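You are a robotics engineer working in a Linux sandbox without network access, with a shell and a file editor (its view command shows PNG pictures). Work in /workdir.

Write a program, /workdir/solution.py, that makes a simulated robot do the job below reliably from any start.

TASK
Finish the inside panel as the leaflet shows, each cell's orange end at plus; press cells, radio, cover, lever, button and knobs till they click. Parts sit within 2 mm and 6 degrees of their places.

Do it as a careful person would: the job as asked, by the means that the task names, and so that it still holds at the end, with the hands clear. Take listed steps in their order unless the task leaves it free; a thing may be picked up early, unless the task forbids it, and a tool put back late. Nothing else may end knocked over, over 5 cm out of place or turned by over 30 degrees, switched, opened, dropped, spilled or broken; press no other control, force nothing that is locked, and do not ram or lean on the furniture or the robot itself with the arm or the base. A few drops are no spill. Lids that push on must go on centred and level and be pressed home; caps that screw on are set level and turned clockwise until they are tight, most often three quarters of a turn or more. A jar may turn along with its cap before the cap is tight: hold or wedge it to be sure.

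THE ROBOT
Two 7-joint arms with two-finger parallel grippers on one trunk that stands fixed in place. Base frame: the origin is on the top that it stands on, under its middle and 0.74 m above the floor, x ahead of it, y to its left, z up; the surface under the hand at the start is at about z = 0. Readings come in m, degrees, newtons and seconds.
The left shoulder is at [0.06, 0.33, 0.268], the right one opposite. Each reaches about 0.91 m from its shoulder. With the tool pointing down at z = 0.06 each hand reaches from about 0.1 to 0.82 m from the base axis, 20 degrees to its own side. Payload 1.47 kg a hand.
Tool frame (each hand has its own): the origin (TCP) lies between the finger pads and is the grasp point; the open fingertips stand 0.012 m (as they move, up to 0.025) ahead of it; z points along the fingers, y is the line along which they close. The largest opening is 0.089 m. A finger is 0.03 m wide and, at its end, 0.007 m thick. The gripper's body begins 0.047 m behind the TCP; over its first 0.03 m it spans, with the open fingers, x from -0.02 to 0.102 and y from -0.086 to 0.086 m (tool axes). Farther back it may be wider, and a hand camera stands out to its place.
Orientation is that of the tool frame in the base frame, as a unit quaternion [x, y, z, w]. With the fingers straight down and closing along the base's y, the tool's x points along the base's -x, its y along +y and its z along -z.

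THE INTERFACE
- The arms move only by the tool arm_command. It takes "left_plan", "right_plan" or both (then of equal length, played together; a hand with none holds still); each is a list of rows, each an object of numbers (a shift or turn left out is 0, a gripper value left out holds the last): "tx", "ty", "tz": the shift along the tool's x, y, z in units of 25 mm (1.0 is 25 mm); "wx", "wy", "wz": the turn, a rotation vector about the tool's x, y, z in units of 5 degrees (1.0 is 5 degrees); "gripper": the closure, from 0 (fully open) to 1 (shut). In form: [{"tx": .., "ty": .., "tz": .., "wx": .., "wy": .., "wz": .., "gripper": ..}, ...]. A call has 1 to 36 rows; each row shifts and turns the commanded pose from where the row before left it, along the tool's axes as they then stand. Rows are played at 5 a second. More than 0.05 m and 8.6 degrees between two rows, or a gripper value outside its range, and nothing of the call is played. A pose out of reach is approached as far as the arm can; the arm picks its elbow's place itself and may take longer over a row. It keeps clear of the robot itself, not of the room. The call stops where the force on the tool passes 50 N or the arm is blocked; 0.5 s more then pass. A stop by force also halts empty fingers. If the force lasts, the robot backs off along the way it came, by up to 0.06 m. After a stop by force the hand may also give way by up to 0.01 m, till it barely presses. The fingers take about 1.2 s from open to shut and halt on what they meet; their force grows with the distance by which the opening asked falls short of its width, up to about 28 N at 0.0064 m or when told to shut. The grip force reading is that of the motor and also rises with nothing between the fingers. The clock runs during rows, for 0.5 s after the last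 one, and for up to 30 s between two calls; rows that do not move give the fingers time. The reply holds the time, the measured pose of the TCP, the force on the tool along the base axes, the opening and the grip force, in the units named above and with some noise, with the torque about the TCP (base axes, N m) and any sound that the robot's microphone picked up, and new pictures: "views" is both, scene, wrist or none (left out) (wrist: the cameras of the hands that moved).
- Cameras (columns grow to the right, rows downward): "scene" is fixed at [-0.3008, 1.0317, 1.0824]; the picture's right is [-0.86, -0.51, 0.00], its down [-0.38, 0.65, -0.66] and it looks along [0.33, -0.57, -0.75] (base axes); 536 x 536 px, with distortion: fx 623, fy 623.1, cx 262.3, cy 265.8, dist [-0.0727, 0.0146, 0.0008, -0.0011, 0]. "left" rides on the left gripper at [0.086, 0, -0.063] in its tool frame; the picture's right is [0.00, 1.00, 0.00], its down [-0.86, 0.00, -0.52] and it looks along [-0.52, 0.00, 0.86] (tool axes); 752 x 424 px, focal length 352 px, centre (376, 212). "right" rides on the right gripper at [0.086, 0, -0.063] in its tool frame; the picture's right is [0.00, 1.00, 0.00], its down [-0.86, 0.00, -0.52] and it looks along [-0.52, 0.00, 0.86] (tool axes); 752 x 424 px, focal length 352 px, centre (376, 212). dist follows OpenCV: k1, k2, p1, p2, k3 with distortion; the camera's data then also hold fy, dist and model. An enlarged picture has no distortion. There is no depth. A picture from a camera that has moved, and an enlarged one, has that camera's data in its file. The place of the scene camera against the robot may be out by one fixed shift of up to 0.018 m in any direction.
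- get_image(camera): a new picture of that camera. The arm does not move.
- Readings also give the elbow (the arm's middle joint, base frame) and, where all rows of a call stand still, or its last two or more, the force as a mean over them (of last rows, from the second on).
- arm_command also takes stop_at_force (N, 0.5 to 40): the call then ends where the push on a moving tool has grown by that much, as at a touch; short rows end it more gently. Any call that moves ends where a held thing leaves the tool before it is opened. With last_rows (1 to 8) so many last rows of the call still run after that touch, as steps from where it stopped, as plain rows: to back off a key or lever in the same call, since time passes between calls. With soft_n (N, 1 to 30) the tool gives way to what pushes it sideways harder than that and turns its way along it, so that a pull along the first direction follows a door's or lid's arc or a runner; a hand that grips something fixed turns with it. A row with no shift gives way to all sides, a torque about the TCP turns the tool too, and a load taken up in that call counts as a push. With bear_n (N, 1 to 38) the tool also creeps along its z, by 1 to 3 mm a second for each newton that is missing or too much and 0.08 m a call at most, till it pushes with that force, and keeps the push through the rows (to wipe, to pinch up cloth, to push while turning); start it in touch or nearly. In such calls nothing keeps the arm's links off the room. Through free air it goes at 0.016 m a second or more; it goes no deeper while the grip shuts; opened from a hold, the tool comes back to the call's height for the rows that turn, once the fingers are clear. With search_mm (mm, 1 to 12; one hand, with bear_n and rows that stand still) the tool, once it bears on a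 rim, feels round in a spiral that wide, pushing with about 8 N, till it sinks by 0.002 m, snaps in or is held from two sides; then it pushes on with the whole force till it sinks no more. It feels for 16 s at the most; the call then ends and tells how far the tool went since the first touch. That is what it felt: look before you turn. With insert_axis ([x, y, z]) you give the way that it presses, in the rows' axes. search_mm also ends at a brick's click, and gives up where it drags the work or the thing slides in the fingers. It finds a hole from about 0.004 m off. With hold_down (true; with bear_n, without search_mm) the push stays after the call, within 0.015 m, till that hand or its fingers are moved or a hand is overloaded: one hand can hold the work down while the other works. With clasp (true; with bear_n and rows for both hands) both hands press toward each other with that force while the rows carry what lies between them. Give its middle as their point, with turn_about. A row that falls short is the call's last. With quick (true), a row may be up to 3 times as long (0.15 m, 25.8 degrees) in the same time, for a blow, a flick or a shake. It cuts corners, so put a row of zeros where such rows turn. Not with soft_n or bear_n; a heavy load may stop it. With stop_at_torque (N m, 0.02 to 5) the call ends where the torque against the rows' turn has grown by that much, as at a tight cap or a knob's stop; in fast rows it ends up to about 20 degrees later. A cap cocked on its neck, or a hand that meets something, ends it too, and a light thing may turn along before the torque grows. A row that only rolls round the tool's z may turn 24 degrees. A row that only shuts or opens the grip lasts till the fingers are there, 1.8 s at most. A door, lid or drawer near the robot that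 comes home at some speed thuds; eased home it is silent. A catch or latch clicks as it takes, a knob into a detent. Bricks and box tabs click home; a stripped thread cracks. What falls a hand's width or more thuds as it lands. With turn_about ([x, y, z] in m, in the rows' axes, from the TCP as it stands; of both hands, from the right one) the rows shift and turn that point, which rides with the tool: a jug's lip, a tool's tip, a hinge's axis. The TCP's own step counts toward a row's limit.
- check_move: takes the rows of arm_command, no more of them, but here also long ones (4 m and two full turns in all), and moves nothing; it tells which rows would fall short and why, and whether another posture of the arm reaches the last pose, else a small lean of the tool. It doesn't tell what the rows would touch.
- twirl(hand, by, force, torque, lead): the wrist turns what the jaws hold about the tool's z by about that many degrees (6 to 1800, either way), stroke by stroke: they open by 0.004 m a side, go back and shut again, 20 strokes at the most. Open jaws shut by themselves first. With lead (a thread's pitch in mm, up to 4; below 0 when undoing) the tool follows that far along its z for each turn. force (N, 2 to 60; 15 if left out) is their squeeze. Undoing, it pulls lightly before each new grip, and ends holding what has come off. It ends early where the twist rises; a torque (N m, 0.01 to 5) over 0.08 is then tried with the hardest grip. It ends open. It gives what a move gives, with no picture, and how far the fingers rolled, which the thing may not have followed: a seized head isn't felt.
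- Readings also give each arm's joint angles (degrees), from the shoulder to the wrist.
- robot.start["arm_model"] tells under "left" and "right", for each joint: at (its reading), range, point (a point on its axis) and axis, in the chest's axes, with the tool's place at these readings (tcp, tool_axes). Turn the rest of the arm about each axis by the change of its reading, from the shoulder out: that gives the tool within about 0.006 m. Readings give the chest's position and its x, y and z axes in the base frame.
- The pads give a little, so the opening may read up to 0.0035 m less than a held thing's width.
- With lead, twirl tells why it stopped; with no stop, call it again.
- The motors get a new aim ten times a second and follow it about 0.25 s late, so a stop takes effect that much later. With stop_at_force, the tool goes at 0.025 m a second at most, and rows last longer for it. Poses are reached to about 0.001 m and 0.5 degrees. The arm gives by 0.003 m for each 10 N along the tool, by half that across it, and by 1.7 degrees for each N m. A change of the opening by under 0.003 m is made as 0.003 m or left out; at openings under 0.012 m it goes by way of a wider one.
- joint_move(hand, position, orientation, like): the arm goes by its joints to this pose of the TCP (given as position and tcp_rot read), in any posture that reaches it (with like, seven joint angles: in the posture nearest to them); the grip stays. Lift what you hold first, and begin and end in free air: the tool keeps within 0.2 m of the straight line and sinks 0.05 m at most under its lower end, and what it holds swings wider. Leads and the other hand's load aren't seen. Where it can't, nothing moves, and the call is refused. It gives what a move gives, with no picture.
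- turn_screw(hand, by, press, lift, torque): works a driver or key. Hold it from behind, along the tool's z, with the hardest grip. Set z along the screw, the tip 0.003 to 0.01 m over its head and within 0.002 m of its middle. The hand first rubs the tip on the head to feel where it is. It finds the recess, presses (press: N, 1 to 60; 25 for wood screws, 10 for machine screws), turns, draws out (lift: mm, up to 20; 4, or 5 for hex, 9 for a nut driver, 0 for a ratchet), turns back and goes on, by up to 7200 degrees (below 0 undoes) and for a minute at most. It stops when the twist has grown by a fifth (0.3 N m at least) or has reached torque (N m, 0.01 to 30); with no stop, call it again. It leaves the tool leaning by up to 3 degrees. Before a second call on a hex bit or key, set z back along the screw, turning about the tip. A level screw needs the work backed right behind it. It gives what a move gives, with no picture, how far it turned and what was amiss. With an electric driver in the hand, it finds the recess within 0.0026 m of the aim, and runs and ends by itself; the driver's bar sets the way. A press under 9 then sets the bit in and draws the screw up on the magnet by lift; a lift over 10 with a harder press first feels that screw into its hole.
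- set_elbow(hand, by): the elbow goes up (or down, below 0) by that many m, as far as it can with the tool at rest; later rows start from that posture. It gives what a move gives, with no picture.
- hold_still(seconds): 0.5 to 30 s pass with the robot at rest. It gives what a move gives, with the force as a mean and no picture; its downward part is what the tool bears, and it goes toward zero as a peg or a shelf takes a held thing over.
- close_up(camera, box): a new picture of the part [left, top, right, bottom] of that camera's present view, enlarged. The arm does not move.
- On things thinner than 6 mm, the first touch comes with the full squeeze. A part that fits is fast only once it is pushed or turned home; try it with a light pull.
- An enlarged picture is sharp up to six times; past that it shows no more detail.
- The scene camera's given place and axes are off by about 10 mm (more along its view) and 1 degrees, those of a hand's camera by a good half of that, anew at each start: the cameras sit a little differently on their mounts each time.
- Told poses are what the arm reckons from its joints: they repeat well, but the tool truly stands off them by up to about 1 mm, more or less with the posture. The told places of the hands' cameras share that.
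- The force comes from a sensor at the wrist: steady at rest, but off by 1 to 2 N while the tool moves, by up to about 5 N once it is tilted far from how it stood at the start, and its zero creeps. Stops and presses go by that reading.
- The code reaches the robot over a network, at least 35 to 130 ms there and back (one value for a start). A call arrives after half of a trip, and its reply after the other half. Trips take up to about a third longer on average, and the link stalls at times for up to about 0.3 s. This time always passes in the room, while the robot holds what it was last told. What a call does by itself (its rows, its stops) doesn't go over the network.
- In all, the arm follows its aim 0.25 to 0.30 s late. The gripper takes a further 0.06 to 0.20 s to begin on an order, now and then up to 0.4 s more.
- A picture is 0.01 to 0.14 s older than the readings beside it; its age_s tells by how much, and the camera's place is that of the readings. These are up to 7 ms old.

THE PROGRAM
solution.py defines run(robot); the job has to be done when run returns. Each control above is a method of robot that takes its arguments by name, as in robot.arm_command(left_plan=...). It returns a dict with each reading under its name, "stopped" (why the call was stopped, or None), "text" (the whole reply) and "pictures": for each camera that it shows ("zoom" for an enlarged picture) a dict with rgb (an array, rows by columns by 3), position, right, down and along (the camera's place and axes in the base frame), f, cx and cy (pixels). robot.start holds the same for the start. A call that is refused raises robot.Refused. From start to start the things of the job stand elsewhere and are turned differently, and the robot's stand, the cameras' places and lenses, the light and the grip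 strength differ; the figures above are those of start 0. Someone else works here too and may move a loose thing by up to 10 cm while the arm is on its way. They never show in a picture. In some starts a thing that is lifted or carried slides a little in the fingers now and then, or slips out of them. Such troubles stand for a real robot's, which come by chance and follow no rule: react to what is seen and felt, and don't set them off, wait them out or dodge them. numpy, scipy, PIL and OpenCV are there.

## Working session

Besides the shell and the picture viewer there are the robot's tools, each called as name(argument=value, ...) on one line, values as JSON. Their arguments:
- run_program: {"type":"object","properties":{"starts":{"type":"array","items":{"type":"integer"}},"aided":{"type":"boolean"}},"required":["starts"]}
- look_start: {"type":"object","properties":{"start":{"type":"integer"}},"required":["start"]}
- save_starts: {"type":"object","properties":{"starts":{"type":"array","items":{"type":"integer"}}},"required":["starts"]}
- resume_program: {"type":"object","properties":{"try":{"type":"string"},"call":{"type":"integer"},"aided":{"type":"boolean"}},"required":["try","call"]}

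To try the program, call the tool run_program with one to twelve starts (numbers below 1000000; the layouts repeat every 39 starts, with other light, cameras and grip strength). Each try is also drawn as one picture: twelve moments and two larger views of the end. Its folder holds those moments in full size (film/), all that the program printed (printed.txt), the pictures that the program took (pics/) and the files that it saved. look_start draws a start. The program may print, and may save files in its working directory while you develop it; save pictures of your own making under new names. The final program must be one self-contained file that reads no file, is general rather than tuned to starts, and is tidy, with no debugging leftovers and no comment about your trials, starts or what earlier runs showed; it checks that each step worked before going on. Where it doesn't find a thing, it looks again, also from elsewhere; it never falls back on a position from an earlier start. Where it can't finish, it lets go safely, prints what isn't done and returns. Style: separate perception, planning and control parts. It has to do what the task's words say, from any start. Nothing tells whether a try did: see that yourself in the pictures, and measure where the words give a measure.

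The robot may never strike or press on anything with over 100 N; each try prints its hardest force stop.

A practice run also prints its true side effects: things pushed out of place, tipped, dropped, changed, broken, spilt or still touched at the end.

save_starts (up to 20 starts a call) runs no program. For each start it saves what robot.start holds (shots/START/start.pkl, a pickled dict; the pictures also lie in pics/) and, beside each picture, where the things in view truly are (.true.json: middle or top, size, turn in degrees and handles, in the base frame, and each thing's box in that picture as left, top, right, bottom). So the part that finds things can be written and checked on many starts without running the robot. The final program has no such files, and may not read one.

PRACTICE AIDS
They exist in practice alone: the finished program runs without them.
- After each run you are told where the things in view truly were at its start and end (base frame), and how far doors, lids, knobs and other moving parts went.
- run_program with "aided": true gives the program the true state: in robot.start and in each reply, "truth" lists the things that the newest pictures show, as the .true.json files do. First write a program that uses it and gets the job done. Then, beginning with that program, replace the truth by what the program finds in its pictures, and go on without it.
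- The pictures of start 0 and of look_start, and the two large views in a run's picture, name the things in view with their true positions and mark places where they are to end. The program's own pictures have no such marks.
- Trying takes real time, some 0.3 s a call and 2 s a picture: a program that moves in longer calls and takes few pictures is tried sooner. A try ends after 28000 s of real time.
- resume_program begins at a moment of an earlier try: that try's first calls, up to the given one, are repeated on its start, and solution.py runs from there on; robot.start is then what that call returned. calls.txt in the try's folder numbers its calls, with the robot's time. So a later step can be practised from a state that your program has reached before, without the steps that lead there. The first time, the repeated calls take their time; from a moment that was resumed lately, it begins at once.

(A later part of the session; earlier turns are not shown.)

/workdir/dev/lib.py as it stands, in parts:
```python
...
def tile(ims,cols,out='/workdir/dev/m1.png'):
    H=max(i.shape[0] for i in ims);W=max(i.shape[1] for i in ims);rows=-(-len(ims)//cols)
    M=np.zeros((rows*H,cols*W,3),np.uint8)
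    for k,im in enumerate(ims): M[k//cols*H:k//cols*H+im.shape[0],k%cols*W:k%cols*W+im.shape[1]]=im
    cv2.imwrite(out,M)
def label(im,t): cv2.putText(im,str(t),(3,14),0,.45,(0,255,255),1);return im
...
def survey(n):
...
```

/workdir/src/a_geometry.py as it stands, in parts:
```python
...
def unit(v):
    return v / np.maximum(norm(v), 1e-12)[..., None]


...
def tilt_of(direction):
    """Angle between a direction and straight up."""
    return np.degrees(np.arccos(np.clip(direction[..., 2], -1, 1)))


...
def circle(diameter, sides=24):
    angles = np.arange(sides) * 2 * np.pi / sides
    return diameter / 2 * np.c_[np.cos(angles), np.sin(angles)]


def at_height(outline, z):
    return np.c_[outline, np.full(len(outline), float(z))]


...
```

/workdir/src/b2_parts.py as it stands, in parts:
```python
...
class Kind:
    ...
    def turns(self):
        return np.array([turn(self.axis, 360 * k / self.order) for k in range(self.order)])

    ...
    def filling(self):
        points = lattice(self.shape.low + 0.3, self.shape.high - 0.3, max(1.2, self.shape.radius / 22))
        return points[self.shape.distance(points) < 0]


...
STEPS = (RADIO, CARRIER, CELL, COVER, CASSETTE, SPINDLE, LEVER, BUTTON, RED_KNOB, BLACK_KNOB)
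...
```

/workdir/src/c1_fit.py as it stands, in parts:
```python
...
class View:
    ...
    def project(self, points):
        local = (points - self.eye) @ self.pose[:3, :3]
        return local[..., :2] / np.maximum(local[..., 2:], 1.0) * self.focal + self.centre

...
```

```bash
cd /workdir && cat dev/lib.py dev/x0.py dev/x1.py dev/truth.py dev/t_patch.py dev/t_plan.py dev/build.sh
```

```text
import pickle,glob,sys,os,time
for _f in sorted(glob.glob('/workdir/src/*.py')): exec(compile(open(_f).read(),_f,'exec'))
np.set_printoptions(precision=2,suppress=True,linewidth=170)
def loadp(f): return pickle.load(open(f,'rb'))
def draw(view,shape,T,im=None,col=(0,255,0),sc=1,gamma=.7):
    if im is None:
        im=(255*(view.rgb/255.)**gamma).astype(np.uint8)[:,:,::-1].copy()
        if sc!=1: im=cv2.resize(im,None,fx=sc,fy=sc,interpolation=cv2.INTER_CUBIC)
    i,rim=shape.seen_from(carry(inverse(T),view.eye));P=carry(T,shape.points[i]);P=P[~view.blocked(P)]
    for u in (view.project(P)+.5)*sc-.5:
        u=np.round(u).astype(int)
        if 0<=u[0]<im.shape[1] and 0<=u[1]<im.shape[0]: im[u[1],u[0]]=col
    return im
def tile(ims,cols,out='/workdir/dev/m1.png'):
    H=max(i.shape[0] for i in ims);W=max(i.shape[1] for i in ims);rows=-(-len(ims)//cols)
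    M=np.zeros((rows*H,cols*W,3),np.uint8)
    for k,im in enumerate(ims): M[k//cols*H:k//cols*H+im.shape[0],k%cols*W:k%cols*W+im.shape[1]]=im
    cv2.imwrite(out,M)
def label(im,t): cv2.putText(im,str(t),(3,14),0,.45,(0,255,255),1);return im
def vload(f):
    d=loadp(f if f.endswith('pkl') else glob.glob(f+'*.pkl')[0]);v=View.__new__(View)
    v.tool,v.pose,v.focal,v.centre,v.rgb=d['tool'],d['pose'],d['focal'],d['centre'],d['rgb'];v.size=np.array(v.rgb.shape[1::-1])
    v.hand=d['hand'];v.readings=d['readings']
    v.blockers=[(finger_shape(round(1000*d['readings'][v.hand+'_finger_gap'])),v.tool)];return v
def refine(fn,p,V,Ts,fixed=(),rounds=4,spread=(1,1,1,.25,.25,.25),first=2.5):
    p=dict(p);S=fn(p);keys=[k for k in p if k not in fixed]
    def merit(S,sg):
        tot=0;n=0
        for v,T in zip(V,Ts):
            e=edge_evidence(v,S,T,T,1.2,900)
            if e: tot+=(e[2]*np.exp(-.5*(e[1]/np.hypot(sg,.5*e[3])[:,None])**2)).max(1).mean();n+=1
        return tot/n
    for r in range(rounds):
        Ts=[fit_shape([(v,S)],T,spread,frame=T@shift(*S.middle),reach=first if r==0 else .8).pose for v,T in zip(V,Ts)]
        for k in keys:
            st=[.5,.25,.12,.06][r];sg=[.25,.15,.1,.08][r]
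            c=[p[k]+d*st for d in((0,-1,1,-2,2)+((-3,3,-4,4,-6,6) if r==0 else ())) if p[k]+d*st>0 or p[k]<=0]
            m=[merit(fn({**p,k:x}),sg) for x in c];m[0]+=.0015
            p[k]=c[int(np.argmax(m))]
        S=fn(p)
    print({k:round(v,2) for k,v in p.items()},round(merit(S,.1),2));print('   ',[untwist(T).round(1).tolist() for T in Ts])
    return [draw(v,S,T,gamma=.55) for v,T in zip(V,Ts)]
def sload(n):
    d=loadp(glob.glob(f'/workdir/runs/*_start{n}/survey.pkl')[-1])
    for r in d['recs']+d['cal']:
        for p in [r['pic']]+[z['pic'] for z in r.get('zooms',[])]: p['rgb']=cv2.imdecode(p['rgb'],1)
    return d
SURVEYS=[39,43,45,47,48,50,52,57,61,64,69,70,73,76]
def survey(n):
    d=sload(n);M=loadp('/workdir/dev/mounts.pkl')[n];W=World(d['start']);views=[];T={}
    for r in d['recs']:
        v=View(r['pic'],r['tcp'],M[r['hand']]);v.hand=r['hand'];v.gap=r['gap'];v.postures=r['postures'];views.append(v);v.blockers=[(finger_shape(round(r['gap'])),v.tool)]
        v.zooms=[]
        for z in r['zooms']:
            w=View(z['pic'],r['tcp'],M[r['hand']]);w.name=z['name'];w.middle=z['middle'];w.blockers=[(finger_shape(round(r['gap'])),w.tool)];v.zooms.append(w)
        for t in r['truth']: T[t['name'],tuple(np.round(t.get('centre',[0])[:2],2))]=t
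    return W,views,list(T.values())
import pickle,time
np.set_printoptions(precision=2,suppress=True,linewidth=200)
MOUNT0={'left':CAMERA@twist(np.array([-.16,.8,8.3,.12,-.05,-.41])),'right':CAMERA@twist(np.array([-1.9,1.15,-6.1,-.32,.08,.19]))}
def draw(view,shape,T,im=None,col=(0,255,0),gamma=.6):
    if im is None: im=(255*(view.rgb/255.)**gamma).astype(np.uint8)[:,:,::-1].copy()
    i,rim=shape.seen_from(carry(inverse(T),view.eye));P=carry(T,shape.points[i]);P=P[~view.blocked(P)]
    for u in view.project(P):
        u=np.round(u).astype(int)
        if 0<=u[0]<im.shape[1] and 0<=u[1]<im.shape[0]: im[u[1],u[0]]=col
    return im
class X_:
    def __init__(s,robot,truth):
        s.W=World(robot.start if 'arm_model' in robot.start else pickle.load(open('/workdir/shots/0/start.pkl','rb')));s.R=Rig(robot,s.W);s.P=Planner(s.W);s.n=0
        s.W.things+=truth_things(truth)+[Thing(CELL_BOARD,shift(105.6,-74,0)@turn(Z,7))];s.W.housing=next(t for t in s.W.things if t.shape is HOUSING);s.R.mounts=dict(MOUNT0)
    def say(s,tag,h,o):
        r=s.R.readings
        print(f"[{r['clock']}] {tag} {h[0]} p",s.R.tool(h)[:3,3],'gap',round(s.W.gaps[h],1),'F',s.R.force(h),(o['stopped'] or '')[:14]+(o['stopped'] or '').partition('):')[2][:25],{k:str(v)[:200] for k,v in o.items() if not k.startswith(('left','right','chest','stopped')) and k not in('pictures','text','stopped','clock','truth')} or '',flush=True)
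    def probe(s,h,most=30,step=1.0,n=30):
        for k in range(n):
            o=s.R.play(h,[dict(tz=step/25),{},{}])
            print('   probe',s.height(h) if s.W.loads[h] else '','tip',round(s.R.tool(h)[2,3]-tip_reach(s.W.gaps[h])-s.H[2,3],2),'gap',round(s.W.gaps[h],1),'F',s.R.force(h),o.get('heard',''),o['stopped'] or '',flush=True)
            if s.R.force(h)[2]>most or o['stopped']: break
        s.R.play(h,[dict(tz=-.3*s.R.force(h)[2]/25),{},{}]);print('   eased',s.R.force(h),s.height(h) if s.W.loads[h] else '')
    def home(s,k,seat=0,th=None):
        th=th or s.W.loose(k)[0];th.pose=s.W.housing.pose@k.seats[seat];th.home=True
    def goto(s,h,q):
        way=s.P.space(h).route(s.W.postures[h],q)
        if way is None: raise Setback('no route')
        for w in way:
            o=s.R.swing(h,w)
            if o['stopped']: s.say('swing',h,o)
    def stand(s,st):
        o=OTHER[st.hand]
        if st.rest is not None and np.abs(s.W.postures[o]-st.rest).max()>25: s.goto(o,st.rest)
        s.goto(st.hand,st.before)
    def slide(s,h,T,tag='slide',**k):
        o=s.R.slide(h,T,**k);s.say(tag+f' err {untwist(inverse(T)@s.R.tool(h))}',h,o);return o
    def gap(s,h,g,**k):
        o=s.R.set_gap(h,g,**k);s.say(f'gap {g:.1f}',h,o);return o
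    def look(s,h,pts,name,margin=4,skip=()):
        v=s.R.look(h,pts,margin);s.n+=1;v.name=f'v{s.n:02d}_{name}'
        v.blockers=[(finger_shape(round(s.W.gaps[k])),v.tool if k==h else s.R.tool(k)) for k in OTHER]
        v.blockers+=[(t.shape,t.pose) for t in s.W.things if t.kind and t not in skip]
        pickle.dump(dict(rgb=v.rgb,tool=v.tool,pose=v.pose,focal=v.focal,centre=v.centre,hand=h,readings={k:x for k,x in s.R.readings.items() if k!='pictures'}),open(v.name+'.pkl','wb'))
        return v
    def fit(s,v,shape,T,spread,reach=4,frame=None,im=None):
        F=fit_shape([(v,shape)],T,spread,frame if frame is not None else shift(*carry(T,shape.middle)),reach)
        print('   fit',v.name,'moved',untwist(inverse(T)@F.pose),'support',round(F.support,2),round(F.outline,2),flush=True)
        v.im=draw(v,shape,F.pose,getattr(v,'im',None));cv2.imwrite(v.name+'.png',v.im);return F
    def take(s,th,seat):
        st=s.P.plan_take(th,seat);h=st.hand;print('TAKE',th.kind.name,h,'cost',round(st.cost,1),'w',st.grip.width,untwist(st.grip.tool))
        s.stand(st);s.gap(h,st.opened)
        v=s.look(h,carry(th.pose,th.shape.corners),'pre_'+th.kind.name[:4],8,[th])
        th.pose=s.fit(v,th.shape,th.pose,[3,3,.3 if th.kind is not LEVER else 2,.5,.5,3],6).pose
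        T=th.pose@st.grip.tool
        s.slide(h,T@shift(z=-12));s.slide(h,T,stop_at_force=8,step=4);s.gap(h,0)
        assert abs(s.W.gaps[h]-st.grip.width)<2.5
        s.W.things.remove(th);s.W.loads[h]=Load(th.kind,inverse(s.R.tool(h))@th.pose,st.grip.width)
        s.slide(h,shift(z=LIFT)@s.R.tool(h),'lift',pause=1);s.inhand(h);return h
    def inhand(s,h,by=None):
        L=s.W.loads[h];T=s.R.tool(h)@L.in_tool
        v=s.look(by or h,carry(T,L.kind.shape.corners),'in_'+L.kind.name[:4],6)
        tool=s.R.tool(h) if by else v.tool
        F=s.fit(v,L.kind.shape,tool@L.in_tool,[1.5,1.5,1.5,1,3,2] if by else [1,.5,1,.5,3,2],3,frame=tool@shift(z=20))
        if not by: L.in_tool=inverse(v.tool)@F.pose
        return F.pose
    def exchange(s,h,seat):
        g,t=s.P.plan_exchange(h,seat);o=t.hand;L=s.W.loads[h];print('EXCHANGE',untwist(g.part),'taker',t.grip.width,untwist(t.grip.tool))
        s.stand(g);s.gap(o,t.opened);s.stand(t);s.R.play(o,[{}])
        part=s.inhand(h,o);T=part@t.grip.tool
        s.slide(o,T@shift(z=-25));s.slide(o,T,stop_at_force=8,step=4);s.gap(o,0);print('giver F',s.R.force(h))
        s.W.loads[o]=Load(L.kind,inverse(s.R.tool(o))@part,t.grip.width);s.W.loads[h]=None
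        s.gap(h,g.opened);s.slide(h,s.R.tool(h)@shift(z=-APPROACH));s.inhand(o);return o
    def hover(s,h,seat):
        st=s.P.plan_put(h,seat);L=s.W.loads[h];k=L.kind;s.stand(st)
        rel=inverse(s.W.housing.pose)@st.part;H=s.W.housing.pose
        for up in(k.lead+14,):
            s.slide(h,shift(z=up)@H@rel@inverse(L.in_tool),pause=2)
            v=s.look(h,np.r_[carry(s.R.tool(h)@L.in_tool,k.shape.corners),carry(H@rel,k.shape.corners),carry(H,block((-35,35),(rel[1,3],),(0,)))],'hover_'+k.name[:4],6)
            F=s.fit(v,k.shape,v.tool@L.in_tool,[1,.5,1,.5,3,2],2,frame=v.tool@shift(z=20));L.in_tool=inverse(v.tool)@F.pose
            v.blockers.append((k.shape,F.pose))
            H=s.fit(v,HOUSING,H,[2,2,.7,.1,.1,.4],3,frame=H@shift(y=rel[1,3])).pose
        s.part=H@rel;T=shift(z=k.lead+3)@s.part@inverse(L.in_tool);s.slide(h,T,pause=1,step=10);s.slide(h,T,pause=1)
        s.H=H
    def height(s,h): return (inverse(s.H)@s.R.tool(h)@s.W.loads[h].in_tool)[:3,3]
    def push(s,h,forces,depth=45):
        for f in forces:
            o=s.slide(h,shift(z=-depth if f==forces[0] else -15)@s.R.tool(h),f'push {f}',step=2,stop_at_force=f)
            print('     part at',s.height(h) if s.W.loads[h] else None,'tip z',s.R.tool(h)[2,3]-tip_reach(s.W.gaps[h])-s.H[2,3])
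    def leave(s,h,by=6):
        L=s.W.loads[h];T=s.R.tool(h)@L.in_tool;s.gap(h,L.width+by);s.W.loads[h]=None
        th=Thing(L.kind.shape,T,L.kind,True);s.W.things.append(th)
        s.slide(h,shift(z=55)@s.R.tool(h),pause=1)
        v=s.look(h,carry(T,th.shape.corners),'after_'+L.kind.name[:4],12,[th]);cv2.imwrite(v.name+'.png',draw(v,th.shape,T));return th
    def save(s): pickle.dump(dict(things=[(t.kind.name,t.pose,t.home) for t in s.W.things if t.kind]),open('state.pkl','wb'))
import pickle,time
def run(robot):
    W=World(robot.start);R=Rig(robot,W);P=Planner(W);recs=[];cal=[]
    unknown=Thing(Shape([block((360,800),(-700,700),(0,268))],spacing=100),np.eye(4));W.things.append(unknown)
    def go(h,q):
        way=P.space(h).route(W.postures[h],q)
        if way is None: print('NO ROUTE',h,q);return False
        for w in way:
            o=R.swing(h,w)
            if o['stopped']: print('stopped',o['stopped'])
        return True
    def stand(h,bearing,r=420,z=440):
        b=bearing*SIDE[h];cam=shift(*W.arms[h].foot)@turn(Z,b)@shift(r,0,z)@turn(Y,13)@turn(Z,-90)@turn(X,180)
        paths,c,_=P.space(h,P.rests(OTHER[h])[:1],88).stands([[cam@inverse(CAMERA)]],True)
        assert c[0]<9;return paths[0,0]
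    for h in OTHER:
        T=R.tool(h)
        if T[2,3]<330: R.slide(h,shift(z=330-T[2,3])@T,step=40)
    order=['left','right'] if R.tool('left')[1,3]>-R.tool('right')[1,3] else ['right','left']
    go(order[0],stand(order[0],95));seen={}
    for h,bs in((order[1],(-70,-15,40,95)),(order[0],(95,40,-15,-70))):
        for b in bs:
            go(h,stand(h,b))
            if b==95:
                for g in(62,35,12):
                    R.set_gap(h,g);o=R.call('get_image',camera=h);cal.append(dict(hand=h,pic=o['pictures'][h],tcp=R.tool(h)[:3,3],gap=W.gaps[h]))
                R.set_gap(h,88.8)
            o=R.call('get_image',camera=h);tcp=R.tool(h)[:3,3];pic=o['pictures'][h]
            rec=dict(hand=h,bearing=b,pic=pic,tcp=tcp,gap=W.gaps[h],postures=dict(W.postures),truth=o['truth'],zooms=[]);recs.append(rec)
            v=View(pic,tcp,CAMERA)
            for t in truth_things(o['truth']):
                key=(t.kind and t.kind.name,tuple(t.middle.round(-1)))
                if t.kind and v.holds(v.project(t.middle),25) and seen.get(key,0)<(1 if t.kind is CELL else 2):
                    seen[key]=seen.get(key,0)+1
                    rr=t.shape.radius+12;u=v.project(t.middle);half=PICTURE/2*np.clip(2*rr*FOCAL/v.depth(t.middle)/424,1/6,1);m=np.clip(u,half,PICTURE-half)
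                    z=R.call('close_up',camera=h,box=np.r_[m-half,m+half].round().astype(int).tolist())
                    rec['zooms'].append(dict(pic=z['pictures']['zoom'],name=t.kind.name,middle=t.middle))
    for r in recs+cal:
        for p in [r['pic']]+[z['pic'] for z in r.get('zooms',[])]: p['rgb']=cv2.imencode('.png',np.asarray(p['rgb']))[1]
    pickle.dump(dict(recs=recs,cal=cal,start={k:v for k,v in robot.start.items() if k!='pictures'}),open('survey.pkl','wb'))
    print('clock',R.readings['clock'])
TRUTH_KINDS={'radio module':RADIO,'cell carrier':CARRIER,'alkaline cell':CELL,'cell cover':COVER,'return spring cassette':CASSETTE,'lever spindle':SPINDLE,'paddle lever':LEVER,'lever button':BUTTON,'privacy turn knob':RED_KNOB,'thumb turn knob':BLACK_KNOB}
def truth_things(items):
    """rough Things from truth records (dev only)"""
    out=[]
    for t in items:
        if 'centre' not in t or 'yaw' not in t: continue
        c=np.array(t['centre'])*1000;R=turn(Z,t['yaw']+90);n=t['name'];tilt=t.get('tilt',0)
        if n=='inside panel housing':
            T=shift(c[0],c[1],HOUSING_TOP)@R;out+=[Thing(HOUSING,T),Thing(FIXTURE,T)]
        elif n=='inside panel leaflet': out.append(Thing(EASEL,shift(c[0],c[1],0)@R))
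        elif n=='lever parts board': out.append(Thing(PARTS_BOARD,shift(c[0],c[1],0)@R))
        elif n=='cell board': out.append(Thing(CELL_BOARD,shift(c[0],c[1],0)@R))
        elif n in TRUTH_KINDS:
            k=TRUTH_KINDS[n]
            if k is RADIO: R=R@turn(X,-tilt)
            elif k is not CELL: R=R@turn(X,tilt)
            T=shift(*c)@R@shift(*-k.shape.middle)
            low=carry(T,k.shape.corners)[:,2].min()
            foot=t['foot_top_z'][0]*1000
            if tilt and k is not CELL: T=shift(z=(5 if 3<foot<8 and k is not LEVER else 0)-low)@T
            out.append(Thing(k.shape,T,k))
    return out
def saved_truth(n):
    import json
    T={}
    for f in sorted(glob.glob(f'/workdir/shots/{n}/pics/*.true.json')):
        for t in json.load(open(f))['things']: T[t['name'],tuple(np.round(t.get('centre',[0])[:2],2))]=t
    return list(T.values())
exec(open('/workdir/dev/lib.py').read());exec(open('/workdir/dev/truth.py').read())
ims=[];rows=[]
for n in list(map(int,sys.argv[1:])) or SURVEYS:
    W,V,T=survey(n);t0=time.time()
    table,F=find_furniture(V,W.things);TT=[t for t in truth_things(T) if t.kind]
    C=Chart(V,W.things+F);Ps=C.patches(table);print(n,len(F),len(Ps),round(time.time()-t0),'s',end=' ')
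    used=set()
    for t in TT:
        d=[-cv2.pointPolygonTest(p.outline,tuple(t.middle[:2]),True) for p in Ps];k=int(np.argmin(d))
        if d[k]>5: print('MISSED',t.kind.name,end=' ') if t.kind is not SPINDLE else 0
        else: used.add(k);rows.append((t.kind.name,*Ps[k].size,*Ps[k].hues.values(),norm(Ps[k].place-t.middle)))
    print('extra',[(p.place[:2].round().tolist(),p.size.round().tolist()) for k,p in enumerate(Ps) if k not in used],flush=True)
    im=np.dstack([C.share*255]*3).astype(np.uint8);im[C.seen==0]=(0,0,90)
    for p in Ps: cv2.polylines(im,[((p.outline-C.CORNER)/2)[:,::-1].astype(np.int32)],True,(0,255,0))
    ims.append(label(cv2.resize(im[60:440,80:880][::-1,::-1],None,fx=.75,fy=.75,interpolation=cv2.INTER_AREA),n))
tile(ims,3)
for name in dict.fromkeys(r[0] for r in rows):
    a=np.array([r[1:] for r in rows if r[0]==name]);print(name,len(a),a.min(0),np.median(a,0),a.max(0))
exec(open('/workdir/dev/lib.py').read());exec(open('/workdir/dev/truth.py').read())
for n in map(int,sys.argv[1:]):
    st=loadp(f'shots/{n}/start.pkl');W=World(st);W.things+=truth_things(saved_truth(n))
    W.housing=next(t for t in W.things if t.shape is HOUSING)
    for h in OTHER: W.postures[h]=np.array(st[h+'_joint angles']);W.gaps[h]=88
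    P=Planner(W);line=f'{n} H{W.housing.pose[:2,3].round().tolist()}'
    for k in STEPS:
        for seat in k.seats:
            S=W.housing.pose@seat
            if not W.loose(k): W.things.append(Thing(k.shape,S,k,True));line+=f' | {k.name[:4]} unseen';continue
            th=W.loose(k)[0];t=time.time();b=P.plan_take(th,S)
            line+=f' | {k.name[:4]} '+(f'{b.hand[0].upper()} c{b.cost:.0f} t{tilt_of(-b.tool[:3,2]):.0f} w{b.grip.width:.0f}' if b else f'NONE {th.middle.round()}')+f' {time.time()-t:.0f}s'
            th.pose=S;th.home=True
    print(line,flush=True)
#!/bin/bash
# usage: build.sh [extra dev files]  -> solution.py
cd /workdir
python3 - "$@" <<'PY'
import glob,sys
parts=[open(f).read().rstrip('\n') for f in sorted(glob.glob('src/*.py'))+sys.argv[1:]]
open('solution.py','w').write('\n\n\n'.join(parts)+'\n')
PY
python3 -m py_compile solution.py && wc -l solution.py
```

```bash
cd /workdir && cat > dev/t_rest.py <<'EOF'
exec(open('/workdir/dev/lib.py').read())
def resting(kind):
    corners=kind.shape.corners-kind.filling.mean(axis=0)
    faces=ConvexHull(corners).equations
    kept=[]
    for face in faces[np.argsort(-faces[:,3])]:
        down=face[:3]
        R=Rotation.align_vectors([-Z],[down])[0].as_matrix()
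        ring=unit(at_height(circle(0.1,12),-1))@R
        rise=(corners@ring.T).max(axis=0).min()+face[3]
        if rise>-0.012*kind.shape.radius and all((kind.turns[:,:3,:3]@down@d).max()<0.94 for d in kept):
            kept.append(down);print('  ',down.round(2),'tilt',round(float(tilt_of(-down))),'h',round(-face[3],1),'rise',round(rise,2))
for k in STEPS: print(k.name);resting(k)
EOF
OMP_NUM_THREADS=1 python3 dev/t_rest.py
```

```text
radio
   [-0.  1.  0.] tilt 90 h 5.0 rise 0.59
   [0. 0. 1.] tilt 180 h 12.3 rise 0.23
   [-0. -0. -1.] tilt 0 h 12.7 rise 0.19
   [ 1. -0.  0.] tilt 90 h 14.0 rise 0.23
   [-0.71 -0.   -0.71] tilt 45 h 18.3 rise -0.04
carrier
   [-0.  0. -1.] tilt 0 h 5.6 rise 1.4
   [ 0. -0.  1.] tilt 180 h 14.9 rise 1.4
   [-1.  0.  0.] tilt 90 h 29.0 rise 0.2
   [1. 0. 0.] tilt 90 h 29.0 rise 0.2
   [-0.71 -0.    0.71] tilt 135 h 30.6 rise -0.51
   [0.71 0.   0.71] tilt 135 h 30.6 rise -0.51
   [ 0. -1.  0.] tilt 90 h 45.0 rise 0.18
   [-0.  1.  0.] tilt 90 h 45.0 rise 0.18
cell
   [-0.   -0.38  0.92] tilt 158 h 7.1 rise 0.04
   [-1.  0. -0.] tilt 90 h 24.5 rise 0.29
   [ 0.97 -0.21 -0.09] tilt 85 h 25.4 rise 0.01
cover
   [ 0.  0. -1.] tilt 0 h 4.5 rise 1.64
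   [-0.  0.  1.] tilt 180 h 13.2 rise 0.24
   [ 0.46 -0.    0.89] tilt 153 h 18.7 rise -0.39
   [1. 0. 0.] tilt 90 h 33.0 rise 0.13
   [-0. -1.  0.] tilt 90 h 50.0 rise 0.11
   [-0.71 -0.71 -0.  ] tilt 90 h 56.4 rise -0.54
   [-0.71  0.71 -0.  ] tilt 90 h 56.4 rise -0.54
cassette
   [ 0.  0. -1.] tilt 0 h 7.2 rise 0.77
   [-0.  0.  1.] tilt 180 h 10.8 rise 0.49
   [-0.11  0.82  0.56] tilt 124 h 14.5 rise 0.07
   [0.5  0.66 0.56] tilt 124 h 14.5 rise 0.07
   [-0.5   0.66  0.56] tilt 124 h 14.5 rise 0.07
   [0.61 0.08 0.79] tilt 142 h 14.6 rise -0.07
   [ 0.61 -0.79 -0.  ] tilt 90 h 15.9 rise 0.1
   [-0.38 -0.92 -0.  ] tilt 90 h 15.9 rise 0.1
   [-0.13  0.99 -0.  ] tilt 90 h 15.9 rise 0.1
   [ 0.69  0.72 -0.  ] tilt 90 h 16.0 rise -0.0
   [-1.  0. -0.] tilt 90 h 20.0 rise 0.11
spindle
   [-0.  1.  0.] tilt 90 h 4.0 rise 0.19
   [-0. -0. -1.] tilt 0 h 20.0 rise 0.13
   [0. 0. 1.] tilt 180 h 20.0 rise 0.13
lever
   [0. 0. 1.] tilt 180 h 8.2 rise 0.81
   [ 0.97  0.   -0.24] tilt 76 h 16.9 rise 0.2
   [-0.97  0.   -0.24] tilt 76 h 16.9 rise 0.2
   [-0.71  0.    0.71] tilt 135 h 17.5 rise -0.31
   [ 0.71 -0.    0.71] tilt 135 h 17.5 rise -0.31
   [ 0.   -0.35 -0.94] tilt 20 h 18.5 rise 0.37
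   [ 0.36 -0.27 -0.89] tilt 27 h 20.0 rise -0.02
   [-0.36 -0.27 -0.89] tilt 27 h 20.0 rise -0.02
   [ 0.7  -0.18 -0.7 ] tilt 46 h 20.5 rise 0.24
   [-0.7  -0.18 -0.7 ] tilt 46 h 20.5 rise 0.24
   [ 0. -0. -1.] tilt 0 h 22.8 rise -0.44
   [ 0.51  0.67 -0.54] tilt 57 h 34.9 rise -0.54
   [-0.51  0.67 -0.54] tilt 57 h 34.9 rise -0.54
   [ 0.09  0.7  -0.7 ] tilt 45 h 37.7 rise -0.31
   [-0.    0.91 -0.41] tilt 66 h 37.8 rise 0.13
   [0. 1. 0.] tilt 90 h 41.5 rise -0.06
   [ 0. -1.  0.] tilt 90 h 52.5 rise -0.08
button
   [ 0. -0.  1.] tilt 180 h 4.6 rise 0.42
   [ 0.75 -0.1  -0.65] tilt 49 h 9.0 rise 0.04
   [-0.09  0.7   0.7 ] tilt 135 h 9.2 rise -0.14
   [-0.  0. -1.] tilt 0 h 9.9 rise 0.15
   [0.38 0.92 0.  ] tilt 90 h 9.9 rise 0.07
privacy knob
   [ 0.   -0.87  0.49] tilt 120 h 8.4 rise 0.22
   [0.37 0.88 0.29] tilt 107 h 10.0 rise -0.11
   [ 0.37 -0.88  0.29] tilt 107 h 10.0 rise -0.11
   [-0. -0.  1.] tilt 180 h 10.9 rise 0.14
   [ 0.7  -0.7   0.12] tilt 97 h 11.0 rise -0.07
   [-0.7  -0.7   0.12] tilt 97 h 11.0 rise -0.07
   [0.92 0.38 0.01] tilt 90 h 11.4 rise 0.08
   [-0.92  0.38  0.01] tilt 90 h 11.4 rise 0.08
   [-0.13  0.99 -0.  ] tilt 90 h 11.4 rise -0.16
   [-1.   -0.    0.02] tilt 91 h 11.5 rise 0.08
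   [ 0.    0.7  -0.72] tilt 44 h 11.9 rise 0.08
   [-0.47  0.62 -0.63] tilt 51 h 12.2 rise 0.04
   [ 0.47  0.62 -0.63] tilt 51 h 12.2 rise 0.04
   [-0.78  0.1  -0.61] tilt 52 h 12.3 rise 0.04
   [ 0.74  0.31 -0.6 ] tilt 53 h 12.3 rise 0.06
   [-0.71  0.    0.71] tilt 135 h 15.0 rise 0.0
   [-0.  0. -1.] tilt 0 h 15.1 rise 0.05
thumb knob
   [-0.    0.79  0.62] tilt 128 h 9.4 rise 0.26
   [ 0. -0.  1.] tilt 180 h 11.1 rise 0.14
   [ 0.35 -0.85  0.4 ] tilt 113 h 11.5 rise -0.16
   [-0.35 -0.85  0.4 ] tilt 113 h 11.5 rise -0.16
   [-0.    0.62 -0.78] tilt 39 h 12.5 rise 0.14
   [ 0.7  -0.7   0.18] tilt 100 h 12.9 rise -0.07
   [0.7  0.7  0.18] tilt 100 h 12.9 rise -0.07
   [0.92 0.38 0.02] tilt 91 h 13.3 rise 0.07
   [ 0.92 -0.38  0.02] tilt 91 h 13.3 rise 0.07
   [-0.38  0.92  0.  ] tilt 90 h 13.4 rise -0.1
   [-0.38 -0.92  0.  ] tilt 90 h 13.4 rise -0.1
   [ 0.46  0.59 -0.66] tilt 48 h 13.4 rise 0.04
   [-0.46  0.59 -0.66] tilt 48 h 13.4 rise 0.04
   [-1.    0.    0.02] tilt 91 h 13.5 rise 0.06
   [ 0.78 -0.   -0.63] tilt 51 h 13.7 rise 0.08
   [-0.  0. -1.] tilt 0 h 14.9 rise 0.05
   [-0.71 -0.    0.71] tilt 135 h 16.5 rise -0.06
```

```bash
cd /workdir && cat > /tmp/z.py <<'EOF'
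exec(open('/workdir/dev/lib.py').read())
ims=[]
for n in (39,50,69):
    W,V,T=survey(n);seen=set()
    for v in V:
        for z in v.zooms:
            if z.name in seen: continue
            seen.add(z.name);u=z.project(z.middle).round().astype(int);x=int(np.clip(u[0]-212,0,752-424))
            ims.append(label(cv2.resize((255*(z.rgb[:,x:x+424]/255.)**.7).astype(np.uint8)[:,:,::-1],(250,250),interpolation=cv2.INTER_AREA),f'{n} {z.name}'))
tile(ims,6)
EOF
OMP_NUM_THREADS=1 python3 /tmp/z.py
```

```text
(no output)
```

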